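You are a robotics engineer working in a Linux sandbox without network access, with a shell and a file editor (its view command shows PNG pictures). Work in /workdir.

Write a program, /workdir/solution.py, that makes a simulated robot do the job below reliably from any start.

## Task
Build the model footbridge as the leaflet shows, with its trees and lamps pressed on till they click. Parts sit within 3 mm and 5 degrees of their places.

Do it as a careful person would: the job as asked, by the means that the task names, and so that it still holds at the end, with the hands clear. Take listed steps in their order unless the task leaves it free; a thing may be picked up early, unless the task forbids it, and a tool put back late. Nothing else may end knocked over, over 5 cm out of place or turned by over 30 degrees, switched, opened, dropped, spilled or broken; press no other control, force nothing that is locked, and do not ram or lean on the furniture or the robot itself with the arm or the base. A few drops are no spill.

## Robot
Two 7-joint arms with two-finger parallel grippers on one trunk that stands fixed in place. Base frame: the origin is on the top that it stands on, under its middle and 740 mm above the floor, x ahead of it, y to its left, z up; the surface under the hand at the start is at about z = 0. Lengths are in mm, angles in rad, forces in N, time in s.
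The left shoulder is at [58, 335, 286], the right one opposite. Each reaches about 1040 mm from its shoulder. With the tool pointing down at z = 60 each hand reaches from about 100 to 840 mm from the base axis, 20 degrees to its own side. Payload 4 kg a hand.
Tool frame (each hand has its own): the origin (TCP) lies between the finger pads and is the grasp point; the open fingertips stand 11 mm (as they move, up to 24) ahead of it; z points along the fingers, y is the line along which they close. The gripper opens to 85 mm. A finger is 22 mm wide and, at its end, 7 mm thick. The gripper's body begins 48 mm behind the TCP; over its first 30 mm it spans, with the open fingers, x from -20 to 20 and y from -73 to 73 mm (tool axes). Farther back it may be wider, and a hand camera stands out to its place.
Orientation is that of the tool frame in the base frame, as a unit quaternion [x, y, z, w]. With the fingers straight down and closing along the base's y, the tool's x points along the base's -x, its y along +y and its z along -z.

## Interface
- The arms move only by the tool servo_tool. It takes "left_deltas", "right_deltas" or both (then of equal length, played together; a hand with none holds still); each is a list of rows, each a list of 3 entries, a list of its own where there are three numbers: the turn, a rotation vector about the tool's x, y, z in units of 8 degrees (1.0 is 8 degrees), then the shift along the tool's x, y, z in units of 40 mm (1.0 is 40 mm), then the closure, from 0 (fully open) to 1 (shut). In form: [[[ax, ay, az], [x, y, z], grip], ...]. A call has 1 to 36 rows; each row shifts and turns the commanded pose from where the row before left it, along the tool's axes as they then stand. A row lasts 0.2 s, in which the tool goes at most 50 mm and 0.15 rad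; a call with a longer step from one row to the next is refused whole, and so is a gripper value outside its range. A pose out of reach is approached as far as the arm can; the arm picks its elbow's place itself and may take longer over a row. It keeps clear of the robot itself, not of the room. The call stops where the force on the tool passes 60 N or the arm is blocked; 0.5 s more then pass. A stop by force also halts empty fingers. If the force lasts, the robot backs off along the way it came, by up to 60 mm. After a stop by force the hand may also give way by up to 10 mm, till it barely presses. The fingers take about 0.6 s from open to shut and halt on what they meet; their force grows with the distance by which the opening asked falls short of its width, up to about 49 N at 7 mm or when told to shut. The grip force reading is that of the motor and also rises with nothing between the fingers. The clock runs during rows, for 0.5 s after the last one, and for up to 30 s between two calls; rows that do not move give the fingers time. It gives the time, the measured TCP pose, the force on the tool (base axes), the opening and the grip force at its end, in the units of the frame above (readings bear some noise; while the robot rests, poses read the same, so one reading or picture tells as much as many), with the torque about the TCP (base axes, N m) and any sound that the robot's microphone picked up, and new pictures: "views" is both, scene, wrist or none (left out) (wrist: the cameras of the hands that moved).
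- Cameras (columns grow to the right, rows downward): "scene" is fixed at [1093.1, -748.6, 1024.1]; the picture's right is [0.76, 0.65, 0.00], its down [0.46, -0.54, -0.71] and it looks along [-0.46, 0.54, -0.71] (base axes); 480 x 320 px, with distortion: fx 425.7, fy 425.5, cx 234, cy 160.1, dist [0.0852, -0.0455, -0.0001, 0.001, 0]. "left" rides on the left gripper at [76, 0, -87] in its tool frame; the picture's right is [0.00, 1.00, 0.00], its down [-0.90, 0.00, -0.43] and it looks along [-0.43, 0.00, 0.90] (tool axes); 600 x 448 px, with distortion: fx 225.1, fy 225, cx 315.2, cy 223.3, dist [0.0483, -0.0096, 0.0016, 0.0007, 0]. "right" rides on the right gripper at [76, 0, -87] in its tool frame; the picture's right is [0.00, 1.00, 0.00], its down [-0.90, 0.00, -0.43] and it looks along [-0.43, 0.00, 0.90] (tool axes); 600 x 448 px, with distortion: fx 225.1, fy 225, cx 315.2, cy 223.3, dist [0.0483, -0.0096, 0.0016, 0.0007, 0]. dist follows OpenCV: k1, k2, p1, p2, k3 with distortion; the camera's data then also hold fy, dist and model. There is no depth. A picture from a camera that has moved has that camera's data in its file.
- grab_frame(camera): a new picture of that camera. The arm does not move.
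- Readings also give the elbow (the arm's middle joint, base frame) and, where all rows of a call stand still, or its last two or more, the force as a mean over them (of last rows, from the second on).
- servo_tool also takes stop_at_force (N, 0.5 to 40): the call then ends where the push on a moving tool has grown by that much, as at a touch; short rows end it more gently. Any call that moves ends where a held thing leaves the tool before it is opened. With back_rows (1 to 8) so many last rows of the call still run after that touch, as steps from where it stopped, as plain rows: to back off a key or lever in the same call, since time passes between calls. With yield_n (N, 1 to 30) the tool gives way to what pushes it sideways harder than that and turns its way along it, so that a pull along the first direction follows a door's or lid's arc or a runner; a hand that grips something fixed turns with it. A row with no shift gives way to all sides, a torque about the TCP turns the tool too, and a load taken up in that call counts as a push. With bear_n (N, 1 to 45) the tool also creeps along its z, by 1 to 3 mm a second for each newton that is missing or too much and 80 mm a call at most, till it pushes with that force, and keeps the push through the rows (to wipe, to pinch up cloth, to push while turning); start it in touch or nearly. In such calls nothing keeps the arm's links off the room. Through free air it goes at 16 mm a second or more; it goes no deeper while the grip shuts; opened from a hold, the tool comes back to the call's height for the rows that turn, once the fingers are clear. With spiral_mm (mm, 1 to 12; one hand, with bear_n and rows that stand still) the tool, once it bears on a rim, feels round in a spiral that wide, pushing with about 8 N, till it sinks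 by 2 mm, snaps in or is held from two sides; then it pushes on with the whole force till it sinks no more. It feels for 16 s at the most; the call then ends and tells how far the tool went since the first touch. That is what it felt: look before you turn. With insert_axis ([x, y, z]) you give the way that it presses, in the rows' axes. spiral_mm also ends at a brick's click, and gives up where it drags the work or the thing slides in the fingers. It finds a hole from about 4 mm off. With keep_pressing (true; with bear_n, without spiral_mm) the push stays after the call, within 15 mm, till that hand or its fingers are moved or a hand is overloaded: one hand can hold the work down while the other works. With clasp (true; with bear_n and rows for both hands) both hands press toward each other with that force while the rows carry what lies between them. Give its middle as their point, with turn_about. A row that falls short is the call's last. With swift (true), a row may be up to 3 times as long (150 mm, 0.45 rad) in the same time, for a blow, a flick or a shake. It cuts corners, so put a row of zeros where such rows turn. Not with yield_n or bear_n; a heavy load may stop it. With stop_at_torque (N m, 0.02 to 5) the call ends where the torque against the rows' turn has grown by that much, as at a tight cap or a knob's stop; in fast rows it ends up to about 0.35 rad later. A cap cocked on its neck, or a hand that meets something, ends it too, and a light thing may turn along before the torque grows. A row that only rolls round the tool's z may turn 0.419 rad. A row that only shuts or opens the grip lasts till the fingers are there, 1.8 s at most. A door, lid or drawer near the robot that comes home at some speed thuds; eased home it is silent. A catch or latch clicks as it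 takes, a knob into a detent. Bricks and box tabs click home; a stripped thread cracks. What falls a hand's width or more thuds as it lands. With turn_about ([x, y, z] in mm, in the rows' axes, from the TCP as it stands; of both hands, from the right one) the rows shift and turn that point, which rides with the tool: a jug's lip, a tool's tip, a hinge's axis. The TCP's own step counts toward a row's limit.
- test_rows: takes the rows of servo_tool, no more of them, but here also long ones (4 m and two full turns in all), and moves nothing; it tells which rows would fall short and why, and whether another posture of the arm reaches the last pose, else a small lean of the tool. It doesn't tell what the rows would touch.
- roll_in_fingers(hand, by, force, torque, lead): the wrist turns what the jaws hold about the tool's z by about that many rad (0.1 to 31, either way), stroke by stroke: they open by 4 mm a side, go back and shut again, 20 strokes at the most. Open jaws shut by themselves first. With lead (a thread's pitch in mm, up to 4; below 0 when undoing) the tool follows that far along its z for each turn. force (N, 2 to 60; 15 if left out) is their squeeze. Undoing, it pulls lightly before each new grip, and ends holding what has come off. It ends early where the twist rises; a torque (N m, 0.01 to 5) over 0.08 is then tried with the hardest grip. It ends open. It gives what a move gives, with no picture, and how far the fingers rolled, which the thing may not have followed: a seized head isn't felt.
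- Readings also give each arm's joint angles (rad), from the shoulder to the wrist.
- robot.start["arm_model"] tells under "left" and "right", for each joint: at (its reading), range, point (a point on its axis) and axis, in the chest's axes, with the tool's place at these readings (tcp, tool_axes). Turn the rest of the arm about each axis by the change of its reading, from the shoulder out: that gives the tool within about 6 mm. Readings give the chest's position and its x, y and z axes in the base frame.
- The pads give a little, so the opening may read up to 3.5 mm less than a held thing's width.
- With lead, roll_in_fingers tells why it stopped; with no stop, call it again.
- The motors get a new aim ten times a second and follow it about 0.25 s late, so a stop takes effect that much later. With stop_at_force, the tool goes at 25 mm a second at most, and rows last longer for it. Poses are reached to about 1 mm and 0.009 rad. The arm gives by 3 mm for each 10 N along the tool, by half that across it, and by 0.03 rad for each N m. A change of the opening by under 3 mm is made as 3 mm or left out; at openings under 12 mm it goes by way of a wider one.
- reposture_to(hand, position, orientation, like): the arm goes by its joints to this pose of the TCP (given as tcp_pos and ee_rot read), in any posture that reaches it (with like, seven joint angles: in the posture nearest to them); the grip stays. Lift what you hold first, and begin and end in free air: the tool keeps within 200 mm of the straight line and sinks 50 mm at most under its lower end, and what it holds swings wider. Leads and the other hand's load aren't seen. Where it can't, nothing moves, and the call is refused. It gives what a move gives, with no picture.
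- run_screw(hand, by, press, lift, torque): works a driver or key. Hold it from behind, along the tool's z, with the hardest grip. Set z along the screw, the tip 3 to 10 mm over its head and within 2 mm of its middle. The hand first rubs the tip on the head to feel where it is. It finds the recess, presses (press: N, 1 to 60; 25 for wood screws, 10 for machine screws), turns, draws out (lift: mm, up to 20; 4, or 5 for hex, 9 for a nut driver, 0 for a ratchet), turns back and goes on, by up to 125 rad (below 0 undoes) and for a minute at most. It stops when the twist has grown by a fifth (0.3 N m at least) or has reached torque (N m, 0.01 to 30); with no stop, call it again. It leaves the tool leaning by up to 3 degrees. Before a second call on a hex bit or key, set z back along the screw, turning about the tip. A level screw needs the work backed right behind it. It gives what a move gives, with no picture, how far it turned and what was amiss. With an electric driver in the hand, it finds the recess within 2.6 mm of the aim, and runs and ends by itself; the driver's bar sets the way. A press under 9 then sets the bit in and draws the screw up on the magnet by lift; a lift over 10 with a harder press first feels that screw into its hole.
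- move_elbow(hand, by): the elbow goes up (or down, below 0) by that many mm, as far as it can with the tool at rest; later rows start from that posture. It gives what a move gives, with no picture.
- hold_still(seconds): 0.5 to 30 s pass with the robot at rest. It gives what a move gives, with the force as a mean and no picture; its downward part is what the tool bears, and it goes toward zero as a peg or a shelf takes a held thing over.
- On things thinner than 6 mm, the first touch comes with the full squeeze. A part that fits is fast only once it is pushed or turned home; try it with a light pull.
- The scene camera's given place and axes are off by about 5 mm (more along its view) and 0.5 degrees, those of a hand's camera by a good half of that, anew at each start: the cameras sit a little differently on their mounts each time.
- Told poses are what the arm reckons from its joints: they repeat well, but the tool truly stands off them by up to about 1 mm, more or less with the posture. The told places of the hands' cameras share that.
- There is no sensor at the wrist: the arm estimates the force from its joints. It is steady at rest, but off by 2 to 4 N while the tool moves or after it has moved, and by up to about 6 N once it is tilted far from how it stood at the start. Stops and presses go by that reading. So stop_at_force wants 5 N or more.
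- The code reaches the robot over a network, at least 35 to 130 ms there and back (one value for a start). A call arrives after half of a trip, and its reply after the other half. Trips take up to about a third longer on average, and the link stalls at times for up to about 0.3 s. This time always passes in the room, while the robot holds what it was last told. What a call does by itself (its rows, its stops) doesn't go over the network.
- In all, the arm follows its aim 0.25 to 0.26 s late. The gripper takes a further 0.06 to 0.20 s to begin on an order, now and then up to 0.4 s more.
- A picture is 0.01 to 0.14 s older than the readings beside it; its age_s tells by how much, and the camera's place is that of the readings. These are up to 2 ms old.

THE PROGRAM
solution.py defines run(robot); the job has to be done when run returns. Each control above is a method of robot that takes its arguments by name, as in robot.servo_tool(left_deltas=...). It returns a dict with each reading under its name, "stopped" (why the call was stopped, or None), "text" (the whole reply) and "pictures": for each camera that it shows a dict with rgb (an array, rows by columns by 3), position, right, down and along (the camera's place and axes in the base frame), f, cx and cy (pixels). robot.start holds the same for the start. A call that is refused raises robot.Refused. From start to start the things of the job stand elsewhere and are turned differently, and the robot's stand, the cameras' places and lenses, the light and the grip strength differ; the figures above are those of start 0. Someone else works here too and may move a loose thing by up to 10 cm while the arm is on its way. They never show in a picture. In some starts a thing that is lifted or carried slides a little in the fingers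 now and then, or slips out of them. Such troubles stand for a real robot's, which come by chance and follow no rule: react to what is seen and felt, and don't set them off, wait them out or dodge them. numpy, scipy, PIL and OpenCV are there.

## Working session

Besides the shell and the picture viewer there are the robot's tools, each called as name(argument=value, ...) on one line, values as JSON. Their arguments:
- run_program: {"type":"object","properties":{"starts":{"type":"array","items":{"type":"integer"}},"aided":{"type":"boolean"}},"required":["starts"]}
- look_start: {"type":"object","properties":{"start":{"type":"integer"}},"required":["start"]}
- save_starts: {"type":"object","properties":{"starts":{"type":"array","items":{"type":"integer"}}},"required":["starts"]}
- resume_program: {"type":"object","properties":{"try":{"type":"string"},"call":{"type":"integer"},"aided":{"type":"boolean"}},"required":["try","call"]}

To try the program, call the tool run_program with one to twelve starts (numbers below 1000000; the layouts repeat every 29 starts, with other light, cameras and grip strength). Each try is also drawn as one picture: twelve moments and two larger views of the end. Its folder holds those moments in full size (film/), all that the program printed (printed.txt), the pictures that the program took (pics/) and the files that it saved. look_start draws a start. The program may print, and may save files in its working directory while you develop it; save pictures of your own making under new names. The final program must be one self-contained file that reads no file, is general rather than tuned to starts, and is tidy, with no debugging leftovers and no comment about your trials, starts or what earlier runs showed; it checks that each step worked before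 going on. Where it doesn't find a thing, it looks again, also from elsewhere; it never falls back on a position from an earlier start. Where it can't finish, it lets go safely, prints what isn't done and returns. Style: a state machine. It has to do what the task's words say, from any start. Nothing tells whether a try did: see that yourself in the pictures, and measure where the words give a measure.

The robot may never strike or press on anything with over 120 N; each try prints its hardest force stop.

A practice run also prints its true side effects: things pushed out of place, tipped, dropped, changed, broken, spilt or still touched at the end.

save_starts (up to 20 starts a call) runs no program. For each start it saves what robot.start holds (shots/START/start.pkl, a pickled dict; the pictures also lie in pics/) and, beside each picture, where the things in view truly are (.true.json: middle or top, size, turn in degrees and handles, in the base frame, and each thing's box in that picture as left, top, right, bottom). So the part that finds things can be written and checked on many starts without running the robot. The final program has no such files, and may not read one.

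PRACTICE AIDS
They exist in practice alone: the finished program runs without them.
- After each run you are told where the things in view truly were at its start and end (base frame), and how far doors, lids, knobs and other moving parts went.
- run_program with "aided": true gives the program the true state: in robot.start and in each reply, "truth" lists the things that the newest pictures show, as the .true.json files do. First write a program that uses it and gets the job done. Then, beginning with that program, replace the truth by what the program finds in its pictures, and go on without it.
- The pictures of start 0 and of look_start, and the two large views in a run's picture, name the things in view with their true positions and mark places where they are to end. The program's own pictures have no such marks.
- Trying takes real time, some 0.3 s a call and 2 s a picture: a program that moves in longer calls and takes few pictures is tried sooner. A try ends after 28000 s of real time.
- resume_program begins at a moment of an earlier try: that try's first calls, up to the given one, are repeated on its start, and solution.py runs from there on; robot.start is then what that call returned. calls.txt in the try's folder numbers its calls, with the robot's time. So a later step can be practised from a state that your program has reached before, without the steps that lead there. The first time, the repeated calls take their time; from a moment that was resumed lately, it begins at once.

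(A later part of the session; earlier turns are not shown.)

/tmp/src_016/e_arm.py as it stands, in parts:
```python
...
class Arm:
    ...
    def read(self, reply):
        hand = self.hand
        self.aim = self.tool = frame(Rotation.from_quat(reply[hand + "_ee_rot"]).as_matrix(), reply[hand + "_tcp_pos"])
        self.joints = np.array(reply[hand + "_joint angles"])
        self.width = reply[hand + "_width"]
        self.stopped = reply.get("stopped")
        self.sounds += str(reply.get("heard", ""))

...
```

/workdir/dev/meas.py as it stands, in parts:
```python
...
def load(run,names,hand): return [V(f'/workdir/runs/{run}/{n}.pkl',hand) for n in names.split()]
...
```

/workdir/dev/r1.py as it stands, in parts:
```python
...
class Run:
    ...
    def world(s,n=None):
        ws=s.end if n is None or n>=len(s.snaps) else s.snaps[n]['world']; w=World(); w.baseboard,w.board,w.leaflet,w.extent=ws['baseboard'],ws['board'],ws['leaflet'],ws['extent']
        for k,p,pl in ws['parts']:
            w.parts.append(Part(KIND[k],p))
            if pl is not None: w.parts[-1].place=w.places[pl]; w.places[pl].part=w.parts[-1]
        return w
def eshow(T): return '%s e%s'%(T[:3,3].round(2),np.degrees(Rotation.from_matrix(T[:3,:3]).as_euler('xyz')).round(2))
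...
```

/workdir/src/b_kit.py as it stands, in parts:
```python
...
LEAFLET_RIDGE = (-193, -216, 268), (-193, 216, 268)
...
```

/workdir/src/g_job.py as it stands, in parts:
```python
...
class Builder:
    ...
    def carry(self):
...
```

```bash
cd /workdir; cat src/d_find.py
```

```text
# ---------------------------------------------------------------- finding things

def spins(angles, axis=Z):
    """Turns about an axis, as an array of poses."""
    poses = np.tile(np.eye(4), (len(angles), 1, 1))
    poses[:, :3, :3] = Rotation.from_rotvec(np.outer(angles, axis)).as_matrix()
    return poses


def first_guesses(kind, rests, seeds, votes, levels, random, count=4000):
    """Poses at rest on one of the levels, each with a point of its surface over a seed."""
    shape = kind.shape
    _, cells, crowd = np.unique(np.round(seeds / (0.3 * shape.radius)), axis=0, return_inverse=True, return_counts=True)
    chance = votes ** 2 / crowd[cells.ravel()]
    seeds = random.choice(seeds, count, p=chance / chance.sum())
    rests = np.array([shift(-kind.lowest(rest) * Z) @ rest for rest in rests])
    poses = spins(random.uniform(0, 2 * np.pi, count)) @ random.choice(rests, count)
    anchors = np.einsum("nij,nj->ni", poses[:, :3, :3], random.choice(kind.look.skin[0], count))
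    poses[:, :2, 3] = (seeds - anchors)[:, :2]
    poses[:, 2, 3] += random.choice(levels, count)
    return poses


def jiggled(kind, poses, step, random, tumbling):
    """Poses shifted and turned at random by about a step; tumbling, some also tilt, rise or sink."""
    count, shape = len(poses), kind.shape
    moves = random.normal(size=(count, 6)) * step * random.lognormal(-0.3, 0.6, (count, 1))
    moves[:, [0, 1, 5]] *= tumbling * (random.random((count, 1)) < 0.5)
    moved = poses.copy()
    moved[:, :3, :3] = Rotation.from_rotvec(moves[:, :3] * 1.6 / shape.radius).as_matrix() @ poses[:, :3, :3]
    moved[:, :3, 3] += (poses - moved)[:, :3, :3] @ shape.middle + moves[:, 3:]
    moved[:, 2, 3] -= np.minimum((moved[:, 2, :3] @ shape.corners.T).min(1) + moved[:, 2, 3], 0)
    return moved


def climb(kind, palette, poses, random, step, wanted, tumbling=False):
    """Lets the better poses climb to the colours that suit them, and gives the best distinct ones."""
    scores = palette.scores(poses)
    for kept, tries, share in ((200, 12, 1), (120, 16, 0.7), (70, 24, 0.5), (40, 30, 0.35), (30, 40, 0.25),
                               (24, 40, 0.17), (24, 40, 0.1)):
        best = np.argsort(-scores)[:kept]
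        poses, scores = poses[best], scores[best]
        tried = jiggled(kind, np.repeat(poses, tries, 0), step * share, random, tumbling)
        results = palette.scores(tried).reshape(-1, tries)
        better = np.flatnonzero(results.max(1) > scores)
        poses[better] = tried[better * tries + results.argmax(1)[better]]
        scores[better] = results.max(1)[better]
    distinct = []
    for pose in poses[np.argsort(-scores)]:
        if all(distance > 0.8 * step or angle > 20 for distance, angle in (kind.mismatch(pose, d) for d in distinct)):
            distinct.append(pose)
    return distinct[:wanted]


def level_prior(kind, pose, mm=4.0):
    """A thing that lies flat may shift and turn, but not tilt or rise."""
    degrees = np.degrees(1.5 * mm / kind.shape.radius)
    return Prior(pose, np.array([0.01, 0.01, degrees]), np.array([mm, mm, 0.02]), about=kind.shape.middle)


def find_flat(kind, views, random, level, expected=None, blanks=None):
    """Finds one of the big things, which lie flat on a known level: anywhere, or around an expected pose."""
    palette = Palette(views, kind.look, blanks)
    if expected is None:
        seeds, votes = palette.seeds(level + 25, random)
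        if len(seeds) == 0:
            return None
        poses = first_guesses(kind, kind.rests, seeds, votes, [level], random, 12000)
    else:
        poses = shift(expected[:3, 3]) @ spins(random.uniform(-0.35, 0.35, 12000)) @ frame(expected[:3, :3])
        poses[:, :2, 3] += random.uniform(-150, 150, (len(poses), 2))
        poses[:, 2, 3] = level - kind.lowest(np.eye(4))
    pose = climb(kind, palette, poses, random, 25, 1)[0]
    total, shown = palette.sums(pose[None])
    return pose if total[0] > 0.25 * shown[0] > 0 else None


def resting(kind, pose, levels):
    """The poses close to this one in which a thing rests flat on one of the levels."""
    middle, corners = kind.shape.middle, kind.shape.corners
    for rest in kind.rests:
        up = pose[:3, :3] @ rest[2, :3]
        if kind.is_round and abs(rest[2, 2]) < 0.5:
            up = rest[2, 2] * pose[:3, 2] + np.sqrt(1 - rest[2, 2] ** 2) * unit(Z - pose[2, 2] * pose[:3, 2])
        flat = shift(carry(pose, middle)) @ aligning(up, Z) @ frame(pose[:3, :3]) @ shift(-middle)
        flat = shift(min((level - kind.lowest(flat) for level in levels), key=abs) * Z) @ flat
        if np.linalg.norm(carry(flat, corners) - carry(pose, corners), axis=1).max() < 4.5:
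            yield flat


def settle(kind, views, pose, levels, screens):
    """Fits a pose to the edges. A thing that may rest flat is taken to, unless it fits clearly better leaning."""
    shape, spreads = kind.shape, np.array([3, 3, 3 if len(views) > 1 else 0.25])
    free = fit(views, shape, pose, Prior(pose, 4, spreads, about=shape.middle), (4, 3, 2), screens)
    fits = [(fit(views, shape, free, Prior(free, 3, 0.7 * spreads, about=shape.middle), (2, 2), screens), -0.15)]
    fits += [(fit(views, shape, flat, level_prior(kind, flat, 2), reaches, screens), 0)
             for start, reaches in ((pose, (4, 3, 2, 2)), (free, (2, 2))) for flat in resting(kind, start, levels)]
    return max(fits, key=lambda fitted: edge_support(views, shape, fitted[0], screens)[0] + fitted[1])[0]


def nearest_views(views, point, screens, count=6):
    seeing = [view for view in views if view.sees(point[None])[0]]
    return sorted(seeing, key=lambda view: np.linalg.norm(view.eye - point) + 200 * (not view.sees(point[None], screens)[0]))[:count]


class Sighting:
    """A fitted pose of a part, and how well its colours and its edges bear it out."""

    def __init__(self, kind, palette, pose, levels, screens, obstacles):
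        views = nearest_views(palette.views, carry(pose, kind.shape.middle), screens)
        self.pose = settle(kind, views, pose, levels, screens)
        self.support, length = edge_support(views, kind.shape, self.pose, screens)
        (total,), (shown,) = palette.sums(self.pose[None])
        self.colour = total / max(shown, 1e-6)
        self.merit = np.sqrt(max(total, 0)) * max(self.support - 0.2, 0) * np.sqrt(length)
        self.is_sound = (self.support > 0.33 and self.colour > 0.03 and length > 4 * kind.shape.radius
                         and overlap(kind.shape, self.pose, obstacles) < max(4.8, 50 * (self.support - 0.45)))


def find_part(kind, views, random, levels, screens, obstacles, blanks):
    """The best sighting of a part of this kind, or None; screens may hide it, and obstacles leave it no room."""
    palette = Palette(views, kind.shape, blanks)
    seeds, votes = palette.seeds(max(levels) + np.ptp(kind.shape.corners[:, 2]), random)
    if len(seeds) == 0:
        return None
    leaning = [blend(kind.rests[0], rest, share) for rest in kind.rests[1:] for share in np.arange(0.1, 1.7, 0.1)]
    quick = [(kind.rests[:1], levels, 4, False), (kind.rests[1:], levels, 2, False), (kind.rests, levels, 3, True)]
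    thorough = [([rest], [level], 2, False) for rest in kind.rests for level in set(levels)]
    thorough += [(leaning[first:first + 4], levels, 2, True) for first in range(0, len(leaning), 4)]
    sightings = []
    for searches in (quick, thorough):
        guesses = [pose for rests, heights, wanted, tumbling in searches
                   for pose in climb(kind, palette, first_guesses(kind, rests, seeds, votes, heights, random), random,
                                     4 + 0.1 * kind.shape.radius, wanted, tumbling)]
        scores = palette.scores(np.array(guesses))
        guesses = [pose for pose, score in zip(guesses, scores) if score > max(0.3 * scores.max(), 0)]
        for _ in range(3):
            sightings += [Sighting(kind, palette, pose, levels, screens, obstacles) for pose in guesses]
            best = max(sightings, key=lambda seen: seen.merit * (0.3 + seen.is_sound), default=None)
            if best is None or best.is_sound and best.support > 0.55:
                return best
            guesses = jiggled(kind, np.tile(best.pose, (4, 1, 1)), 3, random, True)
    return max((seen for seen in sightings if seen.is_sound), key=lambda seen: seen.merit, default=None)


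def table_extent(views, board):
    """The rectangle, in the project board's axes, in which the pictures show the table."""
    masks = [cv2.erode(np.uint8(view.evidence["table"] > 60), np.ones((9, 9)))[::4, ::4] for view in views]
    points = [view.on_level(np.argwhere(mask)[:, ::-1] * 4, TABLE_TOP) for view, mask in zip(views, masks)]
    low, high = np.percentile(carry(inverse(board), np.vstack(points + [board[:3, 3]])), [0.2, 99.8], axis=0)
    return min(low[0], -410), max(high[0], 410), min(low[1], -170), max(high[1], 170)


def facing_robot(pose):
    """Of a flat thing's two like poses, the one whose y points toward the robot."""
    return pose if pose[:2, 1] @ pose[:2, 3] < 0 else pose @ turn(Z, 180)


def fit_hold(view, shape, held, screens, freedom=1):
    """The pose of a held part in the tool frame, as a picture shows it; freedom scales its play in the pads."""
    pose, pads = view.tool @ held, carry(inverse(held), (0, 0, 10))
    prior = Prior(pose, np.array([0.7, 0.4 * freedom, 0.7]), np.array([0.7 * freedom, 0.8, 0.4 * freedom]), view.tool, pads)
    return inverse(view.tool) @ fit([view], shape, pose, prior, (4, 3, 2, 2), screens)


def hold_support(view, shape, held, screens):
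    """How well a picture bears out a held part."""
    support, length = edge_support([view], shape, view.tool @ held, screens)
    return support * min(length / shape.radius, 1)


class Marks:
    """The edges of a held part just where its hand's camera shows them, each weighted by how well it tells of a slide."""

    def __init__(self, view, shape, held, screens):
        self.shape, pose = shape, view.tool @ held
        points, pixels, normals = visible_edges(view, shape, pose, screens)
        shown = borne_out(view, pixels, normals) > 0.2
        points, pixels, self.normals = points[shown], pixels[shown], normals[shown]
        pull = np.einsum("ni,nij->nj", self.normals, view.gradient(carry(pose, points))) @ pose[:3, :3]
        self.points = points + pull * (match_edges(view, pixels, self.normals, 2)[0] / np.sum(pull ** 2, 1))[:, None]
        self.along = unit(np.cross(pull, points - carry(inverse(pose), view.eye)))
        self.weights = np.minimum(np.linalg.norm(pull @ held[[0, 2], :3].T, axis=1), 0.4) ** 2
        self.weights /= self.weights.sum() + 0.1

    def outline(self, _eye):
        return self.points, self.along

    def pixels(self, view, holds):
        poses = view.tool @ holds
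        placed = np.einsum("nij,kj->nki", poses[:, :3, :3], self.points) + poses[:, None, :3, 3]
        return view.project(placed.reshape(-1, 3))[0].reshape(len(poses), -1, 2)

    def match(self, view, held):
        return borne_out(view, self.pixels(view, held[None])[0], self.normals) @ self.weights

    def follow(self, view, held, screens, random, count=5000):
        """The part's pose in the tool frame as a later picture shows it, and whether it has slid there."""
        slides = spins(random.normal(0, 0.2, count) * random.random(count), Y)
        slides[:, :3, 3] = (random.normal(0, (3, 1, 5), (count, 3)) - 2 * view.tool[2, :3]) * [1, 0, 1]
        pixels = self.pixels(view, slides @ held)
        inner, outer = (sample(view.tone, pixels + side * self.normals) for side in (-1.3, 1.3))
        scores = sharpness(np.linalg.norm(outer - inner, axis=2) / 3, (inner + outer)[..., 0] / 2) @ self.weights
        best = max((fit_hold(view, self, slide @ held, screens, 5) for slide in slides[np.argsort(-scores)[:12]]),
                   key=lambda pose: self.match(view, pose))
        self.debug = self.match(view, best), self.match(view, held), best  #DEV
        has_slid = self.match(view, best) > self.match(view, held) + 0.18
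        return fit_hold(view, self.shape, best if has_slid else held, screens), has_slid


class Part:
    """A part that has been seen. Once it is built in, it has a place and its pose follows the baseboard."""

    def __init__(self, kind, pose):
        self.kind, self.pose, self.place = kind, pose, None

    @property
    def middle(self):
        return carry(self.pose, self.kind.shape.middle)


class World:
    """What is known of the things on the table; traces are the points at which parts were lost from sight."""

    def __init__(self):
        self.random = np.random.default_rng(0)
        self.baseboard = self.board = self.leaflet = self.extent = None
        self.steps = leaflet_steps()
        self.places = [place for step in self.steps for place in step]
        self.parts, self.traces = [], []
        self.levels = [TABLE_TOP, BOARD_TOP, BOARD_TOP, BOARD_TOP]

    def screens(self, *without):
        """The things that stand up from the table and may hide others."""
        things = [(part.kind.shape, part.pose) for part in self.parts if part not in without]
        return things + ([] if self.leaflet is None else [(LEAFLET.shape, self.leaflet)])

    def things(self, *without):
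        return self.screens(*without) + [(ROBOT, np.eye(4))]

    def floors(self):
        flat = (BOARD.shape, self.board), (BASEBOARD.shape, self.baseboard), (TABLE, np.eye(4))
        return [(shape, pose) for shape, pose in flat if pose is not None]

    def obstacles(self, *without):
        return self.things(*without) + self.floors()

    def blanks(self, views):
        """For each view, the pixels in which no further part can be: off the table, or on known things."""
        table = self.board @ shift(0, 0, TABLE_TOP - BOARD_TOP)
        known = self.things() + [(LABEL, self.board)]
        return [view.outside(table, *self.extent) | view.covered(known, 2) for view in views]

    def is_on_table(self, point):
        x, y, _ = carry(inverse(self.board), point)
        return self.extent[0] + 40 < x < self.extent[1] - 40 and self.extent[2] + 40 < y < self.extent[3] - 40

    def loose(self, kind=None):
        return [part for part in self.parts if part.place is None and kind in (None, part.kind)]

    def built(self):
        return [place.part for place in self.places if place.part]

    def missing(self, kind):
        return sum(place.kind is kind for place in self.places) - sum(part.kind is kind for part in self.parts)

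    def open_places(self):
        """The empty places of the leaflet's first step that isn't finished."""
        return next(filter(None, ([place for place in step if place.part is None] for step in self.steps)), [])

    def foreseen(self, kind):
        """The world as it will be when the turn comes to a kind of part."""
        earlier = list(itertools.takewhile(lambda place: place.kind is not kind, self.places))
        world = copy.copy(self)
        world.parts = [Part(place.kind, self.baseboard @ place.pose) for place in earlier]
        world.parts += [part for part in self.parts if all(part.kind is not place.kind for place in earlier)]
        return world

    def borne_by(self, place):
        return [other for other in self.places if place in dict(other.holds)]

    def target(self, place):
        """The pose that a part takes in a place, given where the parts that carry it truly stand."""
        if not place.holds:
            return self.baseboard @ place.pose
        planned = np.array([point for _, point in place.holds]) * [1, 1, 0]
        actual = np.array([carry(inverse(self.baseboard) @ holder.part.pose @ inverse(holder.pose), point)
                           for holder, point in place.holds]) * [1, 1, 0]
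        actual -= np.clip(actual - planned, -place.play, place.play)
        spin = turn(Z, heading(actual[1] - actual[0]) - heading(planned[1] - planned[0]))
        return self.baseboard @ shift(actual.mean(0)) @ spin @ shift(-planned.mean(0)) @ place.pose

    def sits_in(self, part, place):
        distance, angle = part.kind.mismatch(part.pose, self.baseboard @ place.pose)
        return distance < 2.8 and angle < 4.7

    def way_onto_board(self):
        """The shift that brings an overhanging baseboard onto the project board, as far as there is room; or None."""
        corners = carry(inverse(self.board) @ self.baseboard, BASEBOARD.shape.corners)
        beyond = np.clip(corners, (-400, -160, -50), (400, 160, 50)) - corners
        way = self.board[:3, :3] @ np.clip(beyond.max(0) + beyond.min(0), -32, 32)
        ways = [share * way + aside * self.board[:3, 0] for share in (1, 0.8, 0.6) for aside in (0, -10, 10, -20, 20)]
        rooms = [gap(BASEBOARD.shape, shift(way) @ self.baseboard, self.things(), 3) for way in ways]
        return ways[np.argmax(rooms)] if np.linalg.norm(way) > 8 and max(rooms) > 0 else None

    def sway(self, views):
        """How far leaning trusses carry the cross beams to one side."""
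        asides = []
        for beam in [part for part in self.built() if part.kind is BEAM]:
            starts, screens = [shift(aside * self.baseboard[:3, 1]) @ beam.pose for aside in (0, -3, 3)], self.screens(beam)
            fits = [fit(views, BEAM.shape, start, Prior(start, 1, 1), (3, 2, 2), screens) for start in starts]
            asides.append((inverse(self.baseboard) @ best_borne_out(views, BEAM.shape, fits, screens))[1, 3])
        return abs(np.median(asides))

    def build_in(self, part, place):
        part.pose = min((part.pose @ twin for twin in part.kind.twins),
                        key=lambda pose: apart(pose, self.baseboard @ place.pose)[1])
        part.place, place.part = place, part

    def take_out(self, part):
        if part.place:
            part.place.part = part.place = None

    def forget(self, part):
        self.take_out(part)
        self.parts.remove(part)
        self.traces.append(part.middle * [1, 1, 0] + BOARD_TOP * Z)

    def move_baseboard(self, pose):
        for part in self.built():
            part.pose = pose @ inverse(self.baseboard) @ part.pose
        self.baseboard = pose

    def fit_baseboard(self, views, reaches=(5, 3, 2, 2)):
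        """The baseboard's pose as these views show it, or None if it isn't about where it was."""
        level = shift(*self.baseboard[:2, 3], GROUND) @ turn(Z, heading(self.baseboard[:3, 0]))
        prior, screens = Prior(level, np.array([0.3, 0.3, 1]), np.array([2, 2, 0.8])), self.screens()
        pose = fit(views, BASEBOARD.shape, self.baseboard, prior, reaches, screens)
        return pose if edge_support(views, BASEBOARD.shape, pose, screens)[0] > 0.42 else None

    def track_baseboard(self, views, reaches=(5, 3, 2, 2)):
        pose = self.fit_baseboard(views, reaches)
        if pose is not None:
            self.move_baseboard(pose)
        return pose is not None

    def refind_baseboard(self, views):
        """Searches the views for a baseboard that has been moved."""
        before, pose = self.baseboard, find_flat(BASEBOARD, views, self.random, GROUND - 14)
        if pose is not None:
            self.move_baseboard(min((pose @ twin for twin in BASEBOARD.twins), key=lambda pose: apart(pose, before)[1]))
            if self.track_baseboard(views, (10, 6, 4, 3, 2, 2)):
                return True
        self.move_baseboard(before)
        return False

    def anchored(self, views):
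        """Those views that show the baseboard, each put right for what its arm stood off the told pose."""
        fitted = [(view, pose) for view in views for pose in [self.fit_baseboard([view])] if pose is not None]
        for view, pose in fitted:
            view.told, view.tool = (self.baseboard @ inverse(pose) @ told for told in (view.told, view.tool))
        return [view for view, _ in fitted]

    def refit(self, part, views, degrees, mm):
        """Fits a part anew near its known pose; gives how well the views bear it out, or None if they hardly show it."""
        shape, screens = part.kind.shape, self.screens(part)
        reaches = (3, 2, 2) if np.max(mm) < 1 else (5, 3, 2, 2)
        prior = Prior(part.pose, np.array(degrees), np.array(mm), self.baseboard, shape.middle)
        pose = fit(views, shape, part.pose, prior, reaches, screens)
        support, length = edge_support(views, shape, pose, screens)
        if length < 2.5 * shape.radius:
            return None
        if support > 0.35:
            part.pose = pose
        return support

    def review(self, views, *without):
        """Forgets the loose parts that these views show to be gone."""
        for part in self.loose():
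            near = [view for view in views if np.linalg.norm(view.eye - part.middle) < 330]
            shape, screens = part.kind.shape, self.screens(part)
            if near and part not in without:
                pose = fit(near, shape, part.pose, Prior(part.pose, 1, 1.5, about=shape.middle), (3, 2), screens)
                support, length = edge_support(near, shape, pose, screens)
                if length > 4 * shape.radius and support < 0.25:
                    self.forget(part)

    def calibrate(self, views):
        """Finds how a hand's camera sits, and which way round the baseboard lies, from its views of the baseboard."""
        mount, trials = views[0].mount, []
        for twin in BASEBOARD.twins:
            mount.error, pose = np.eye(4), self.baseboard @ twin
            pose = fit(views, BASEBOARD.shape, pose, level_prior(BASEBOARD, pose), (10, 6, 4, 3, 2, 2), calibrate=True)
            trials.append((edge_support(views, BASEBOARD.shape, pose)[0], pose, mount.error))
        support, self.baseboard, mount.error = max(trials, key=lambda trial: trial[0])
        return support > 0.5

    def find_bench(self, views):
        """Finds the project board, the leaflet and the table's rim."""
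        hiding = [(BASEBOARD.shape, self.baseboard)]
        blanks = [view.covered(hiding, 2) for view in views]
        board = find_flat(BOARD, views, self.random, TABLE_TOP, facing_robot(self.baseboard) @ shift(0, -70, 0), blanks)
        if board is None:
            return False
        starts = [board @ shift(along, 0, 0) for along in range(-36, 37, 12)]
        fits = [fit(views, BOARD.shape, start, level_prior(BOARD, start), (8, 5, 3, 2), hiding) for start in starts]
        self.board = best_borne_out(views, BOARD.shape, fits, hiding)
        self.extent = table_extent(views, self.board)
        leaflet = find_flat(LEAFLET, views, self.random, TABLE_TOP, self.board @ shift(0, 190, 0) @ turn(Z, -90), blanks)
        if leaflet is not None:
            self.leaflet = fit(views, LEAFLET.shape, leaflet, level_prior(LEAFLET, leaflet), (8, 5, 3, 2))
        return leaflet is not None

    def find_missing(self, views):
        """Searches the views for every part whose place isn't known, the bigger ones first."""
        for kind in (DECK, TRUSS, PIER, STAIR, TREE, BEAM, LAMP):
            while views and self.missing(kind):
                seen = find_part(kind, views, self.random, self.levels, self.screens(), self.obstacles(), self.blanks(views))
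                if seen is None:
                    break
                self.parts.append(Part(kind, seen.pose))
                self.parts[-1].seen = seen  #DEV
```

```bash
cd /workdir; cat dev/r1.py; ls dev; cat dev/r2.py; cat dev/v1.py; cat dev/s7.py; ls shots | head -50; cat shots/40/*.true.json 2>/dev/null | head -50
```

```text
import sys; A2=sys.argv[1:]; sys.argv=sys.argv[:1]
exec(open('/workdir/dev/meas.py').read())
KIND={k.name:k for k in (PIER,DECK,STAIR,TRUSS,BEAM,TREE,LAMP)}
class Run:
    def __init__(s,d):
        s.d=d if '/' in d else '/workdir/runs/'+d; D=pickle.load(open(s.d+'/snaps.pkl','rb')); s.snaps=D['snaps']; s.end=D['end']; s.start=D['start']
    def mounts(s,ws):
        M={}
        for h,(e,hue) in ws['mounts'].items():
            f=[x for x in s.snaps if x['hand']==h][0]; M[h]=Mount(f['pic'],f['tool']); M[h].error=e.copy(); M[h].board_hue=hue
        return M
    def view(s,n,M=None):
        e=s.snaps[n]; M=M or s.mounts(s.end); pic=dict(e['pic']); pic['rgb']=cv2.imread(s.d+'/v%03d.png'%n)[:,:,::-1].copy()
        v=View(pic,M[e['hand']],e['tool'],e['width']); v.name='%d %s'%(n,e['state']); v.hand=e['hand']; v.state=e['state']; v.job=e['world']['job']; return v
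    def world(s,n=None):
        ws=s.end if n is None or n>=len(s.snaps) else s.snaps[n]['world']; w=World(); w.baseboard,w.board,w.leaflet,w.extent=ws['baseboard'],ws['board'],ws['leaflet'],ws['extent']
        for k,p,pl in ws['parts']:
            w.parts.append(Part(KIND[k],p))
            if pl is not None: w.parts[-1].place=w.places[pl]; w.places[pl].part=w.parts[-1]
        return w
def eshow(T): return '%s e%s'%(T[:3,3].round(2),np.degrees(Rotation.from_matrix(T[:3,:3]).as_euler('xyz')).round(2))
def pshow(T): return '%s r%s'%(T[:3,3].round(2),np.degrees(rotvec(T)).round(2))
ba.py
build.sh
c1.py
c2.py
c3.py
c4.py
c5.py
e1.py
e2.py
e3.py
e4.py
ed.py
h1.py
h2.py
h3.py
hooks.py
lg.sh
lib0.py
m1.py
m2.py
m3.py
m4.py
m5.py
meas.py
mont.py
mount0.pkl
only_trees.py
p1.py
p2.py
p3.py
p4.py
p5.py
p6.py
r1.py
r2.py
r3.py
r4.py
r5.py
r6.py
s1.py
s10.py
s2.py
s3.py
s4.py
s5.py
s6.py
s7.py
s8.py
s9.py
src_old
st.py
t1.py
top.py
v1.py
v2.py
x11.py
x_drop.py
exec(open('/workdir/dev/r1.py').read())
# r2.py run size n n n ... : the held (or target) part and the parts near it, as known after each view
r=Run(A2[0]); size=int(A2[1]); ims=[]
for a in A2[2:]:
    n=int(a.rstrip('f')); v=r.view(n); w=r.world(n+1); j=v.job; j2=(r.snaps[n+1]['world'] if n+1<len(r.snaps) else r.end)['job']
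    if a.endswith('f') or not j:
        ims.append(overlay(v,[(p.kind.shape,p.pose) for p in w.parts]+[(BASEBOARD.shape,w.baseboard)],size,box=(300,224,300))); continue
    k=KIND[j['kind']]
    pose=v.tool@j2['held'] if v.state=='align' else (r.world(n).parts[j['index']].pose if v.state=='approach' or j['index']>=len(w.parts) else w.parts[j['index']].pose)
    u=visible_edges(v,k.shape,pose)[1]
    if len(u)==0: u=np.array([[0,0],[600,448]])
    c=(u.min(0)+u.max(0))/2; rad=(u.max(0)-u.min(0)).max()/2+18
    others=[(p.kind.shape,p.pose) for i,p in enumerate(w.parts) if i!=j['index']]+[(BASEBOARD.shape,w.baseboard)]
    im=overlay(v,[(k.shape,pose)],size,box=(*c,rad),gain=1.1)
    sc=size/(2*rad)
    for s,T in others:
        for p in (visible_edges(v,s,T,[(k.shape,pose)])[1]-c)*sc+size/2:
            if abs(p).max()<5000: cv2.circle(im,tuple(np.round(p*16).astype(int)),12,(255,0,255),-1,cv2.LINE_AA,4)
    ims.append(im)
tile(ims,min(len(ims),1800//size))
exec(open('/workdir/dev/r1.py').read())
r=Run(A2[0]); size=int(A2[1]); ims=[]
for n in map(int,A2[2:]):
    im=cv2.resize(r.view(n).rgb,(size,size*448//600),interpolation=cv2.INTER_AREA); cv2.putText(im,str(n),(3,14),0,0.5,(255,0,255),1); ims.append(im)
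tile(ims,1800//size)
# s7.py run kind [views a-b]: lists the sightings of a kind
import sys; ARGS=sys.argv[1:]; sys.argv=sys.argv[:1]
exec(open('/workdir/dev/s6.py').read())
r=Run(ARGS[0]); kind=[k for n,k in KIND.items() if ARGS[1] in n][0]
if len(ARGS)>2:
    a,b=map(int,ARGS[2].split('-')); M=r.mounts(r.end); vs=[r.view(n,M) for n in range(a,b+1)]; w=r.world(b); w.levels=w.levels+[GROUND]
else:
    w,vs=first_survey(r); w=r.world(20); w.parts=[p for p in w.parts if p.kind is not kind]
old=Sighting.__init__; ALL=[]
def new(s,kind,palette,pose,levels,screens,obstacles):
    old(s,kind,palette,pose,levels,screens,obstacles); ALL.append(s)
    print(' guess',carry(pose,kind.shape.middle).round(),pose[:3,2].round(2),'->',carry(s.pose,kind.shape.middle).round(),s.pose[:3,2].round(2),'s%.2f c%.2f m%.1f'%(s.support,s.colour,s.merit),s.is_sound,'overlaps',[(i,round(o,1)) for i,ob in enumerate(obstacles) for o in [overlap(kind.shape,s.pose,[ob])] if o>1],len(obstacles))
Sighting.__init__=new
for i in range(w.missing(kind)):
    seen=find_part(kind,vs,w.random,w.levels,w.screens(),w.obstacles(),w.blanks(vs)); print('found',seen and eshow(seen.pose))
    if seen: w.parts.append(Part(kind,seen.pose))
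best=sorted(ALL,key=lambda s:-s.merit)[0]
near=nearest_views(vs,carry(best.pose,kind.shape.middle),w.screens())
ims=[]
for v in near[:4]:
    c=v.project(carry(best.pose,kind.shape.middle)[None])[0][0]
    ims.append(overlay(v,[(kind.shape,best.pose),(LEAFLET.shape,w.leaflet),(BOARD.shape,w.board)],420,box=(*c,60+kind.shape.radius/2)))
tile(ims,4)
0
1
10
11
12
13
15
16
17
18
19
2
20
22
23
24
25
26
27
28
3
4
43
5
6
7
8
9
```

```bash
cd /workdir; python - <<'E'
import sys; sys.argv=['x']
exec(open('/workdir/dev/r1.py').read())
r=Run('018_start40'); w=r.world(20)
print(eshow(w.leaflet), eshow(w.board), w.extent, eshow(w.baseboard))
print(carry(w.leaflet,LEAFLET_RIDGE))
import glob,json
for f in glob.glob('/workdir/shots/11/**/*.true.json',recursive=True)[:1]:
    for t in json.load(open(f)) if isinstance(json.load(open(f)),list) else json.load(open(f))['things']: print(t)
E
python dev/v1.py 018_start40 440 2 3 4 5 6 7 8 9 10 11 12 13 14 15 16 17 18
```

```text
[ 280.19 -153.67    0.06] e[-0.01 -0.   50.59] [421.24  39.04  12.09] e[ -0.     0.01 134.97] (np.float64(-590.3816888029592), np.float64(584.3407541119419), np.float64(-201.38629409843784), np.float64(529.2704136210538)) [372.42 -10.51  28.  ] e[ -0.     0.01 135.16]
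[[ 324.52 -439.9   268.09]
 [  -9.27 -165.66  268.  ]]
{'name': 'bridge baseboard', 'centre': [371.0, -11.0, 25.0], 'size': [400.0, 140.0, 26.0], 'yaw': 135.0, 'tilt': 0, 'foot_top_z': [12.0, 38.0], 'box': [137, 142, 236, 234]}
{'name': 'bridge deck', 'centre': [481.0, 99.0, 20.0], 'size': [250.0, 58.0, 15.0], 'yaw': 135.0, 'tilt': 0, 'foot_top_z': [12.0, 27.0], 'box': [220, 163, 265, 224]}
{'name': 'bridge pier', 'centre': [233.0, 226.0, 36.0], 'size': [30.0, 58.0, 48.0], 'yaw': 135.0, 'tilt': 0, 'foot_top_z': [12.0, 60.0], 'box': [232, 130, 251, 145]}
{'name': 'bridge stair', 'centre': [115.0, 79.0, 32.0], 'size': [60.0, 34.0, 51.0], 'yaw': 51.0, 'tilt': 13, 'foot_top_z': [0.0, 64.0], 'box': [181, 122, 200, 142]}
{'name': 'bridge truss', 'centre': [626.0, -194.0, 55.0], 'size': [236.0, 6.0, 85.0], 'yaw': -135.0, 'tilt': 0, 'foot_top_z': [12.0, 97.0], 'box': [111, 234, 211, 283]}
{'name': 'bridge pier', 'centre': [157.0, 296.0, 36.0], 'size': [30.0, 58.0, 48.0], 'yaw': -113.0, 'tilt': 0, 'foot_top_z': [12.0, 60.0], 'box': [244, 115, 253, 132]}
{'name': 'bridge stair', 'centre': [1.0, 230.0, 30.0], 'size': [60.0, 34.0, 51.0], 'yaw': -91.0, 'tilt': 21, 'foot_top_z': [0.0, 60.0], 'box': [204, 106, 224, 119]}
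{'name': 'bridge truss', 'centre': [665.0, -233.0, 55.0], 'size': [236.0, 6.0, 85.0], 'yaw': -135.0, 'tilt': 0, 'foot_top_z': [12.0, 97.0], 'box': [96, 253, 201, 306]}
{'name': 'cross beam', 'centre': [654.0, 6.0, 17.0], 'size': [14.0, 58.0, 9.0], 'yaw': 58.0, 'tilt': 0, 'foot_top_z': [12.0, 21.0], 'box': [242, 233, 249, 254]}
{'name': 'cross beam', 'centre': [704.0, -55.0, 17.0], 'size': [14.0, 58.0, 9.0], 'yaw': 43.0, 'tilt': 0, 'foot_top_z': [12.0, 21.0], 'box': [225, 257, 240, 280]}
{'name': 'cross beam', 'centre': [498.0, -235.0, 17.0], 'size': [14.0, 58.0, 9.0], 'yaw': -128.0, 'tilt': 0, 'foot_top_z': [12.0, 21.0], 'box': [121, 226, 136, 247]}
{'name': 'model street lamp', 'centre': [368.0, 233.0, 54.0], 'size': [18.0, 18.0, 84.0], 'yaw': 135.0, 'tilt': 0, 'foot_top_z': [12.0, 96.0], 'box': [260, 138, 267, 162]}
{'name': 'model tree', 'centre': [314.0, 350.0, 27.0], 'size': [30.0, 30.0, 90.0], 'yaw': -122.0, 'tilt': 90, 'foot_top_z': [10.0, 44.0], 'box': [280, 132, 289, 150]}
{'name': 'model street lamp', 'centre': [329.0, 272.0, 54.0], 'size': [18.0, 18.0, 84.0], 'yaw': 135.0, 'tilt': 0, 'foot_top_z': [12.0, 96.0], 'box': [264, 129, 271, 153]}
{'name': 'model tree', 'centre': [201.0, 348.0, 27.0], 'size': [30.0, 30.0, 90.0], 'yaw': -85.0, 'tilt': 90, 'foot_top_z': [10.0, 44.0], 'box': [259, 120, 277, 134]}
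{'name': 'bridge project board', 'centre': [421.0, 39.0, 11.0], 'size': [800.0, 320.0, 21.0], 'yaw': 135.0, 'tilt': 0, 'foot_top_z': [0.0, 21.0], 'box': [80, 118, 294, 324]}
```

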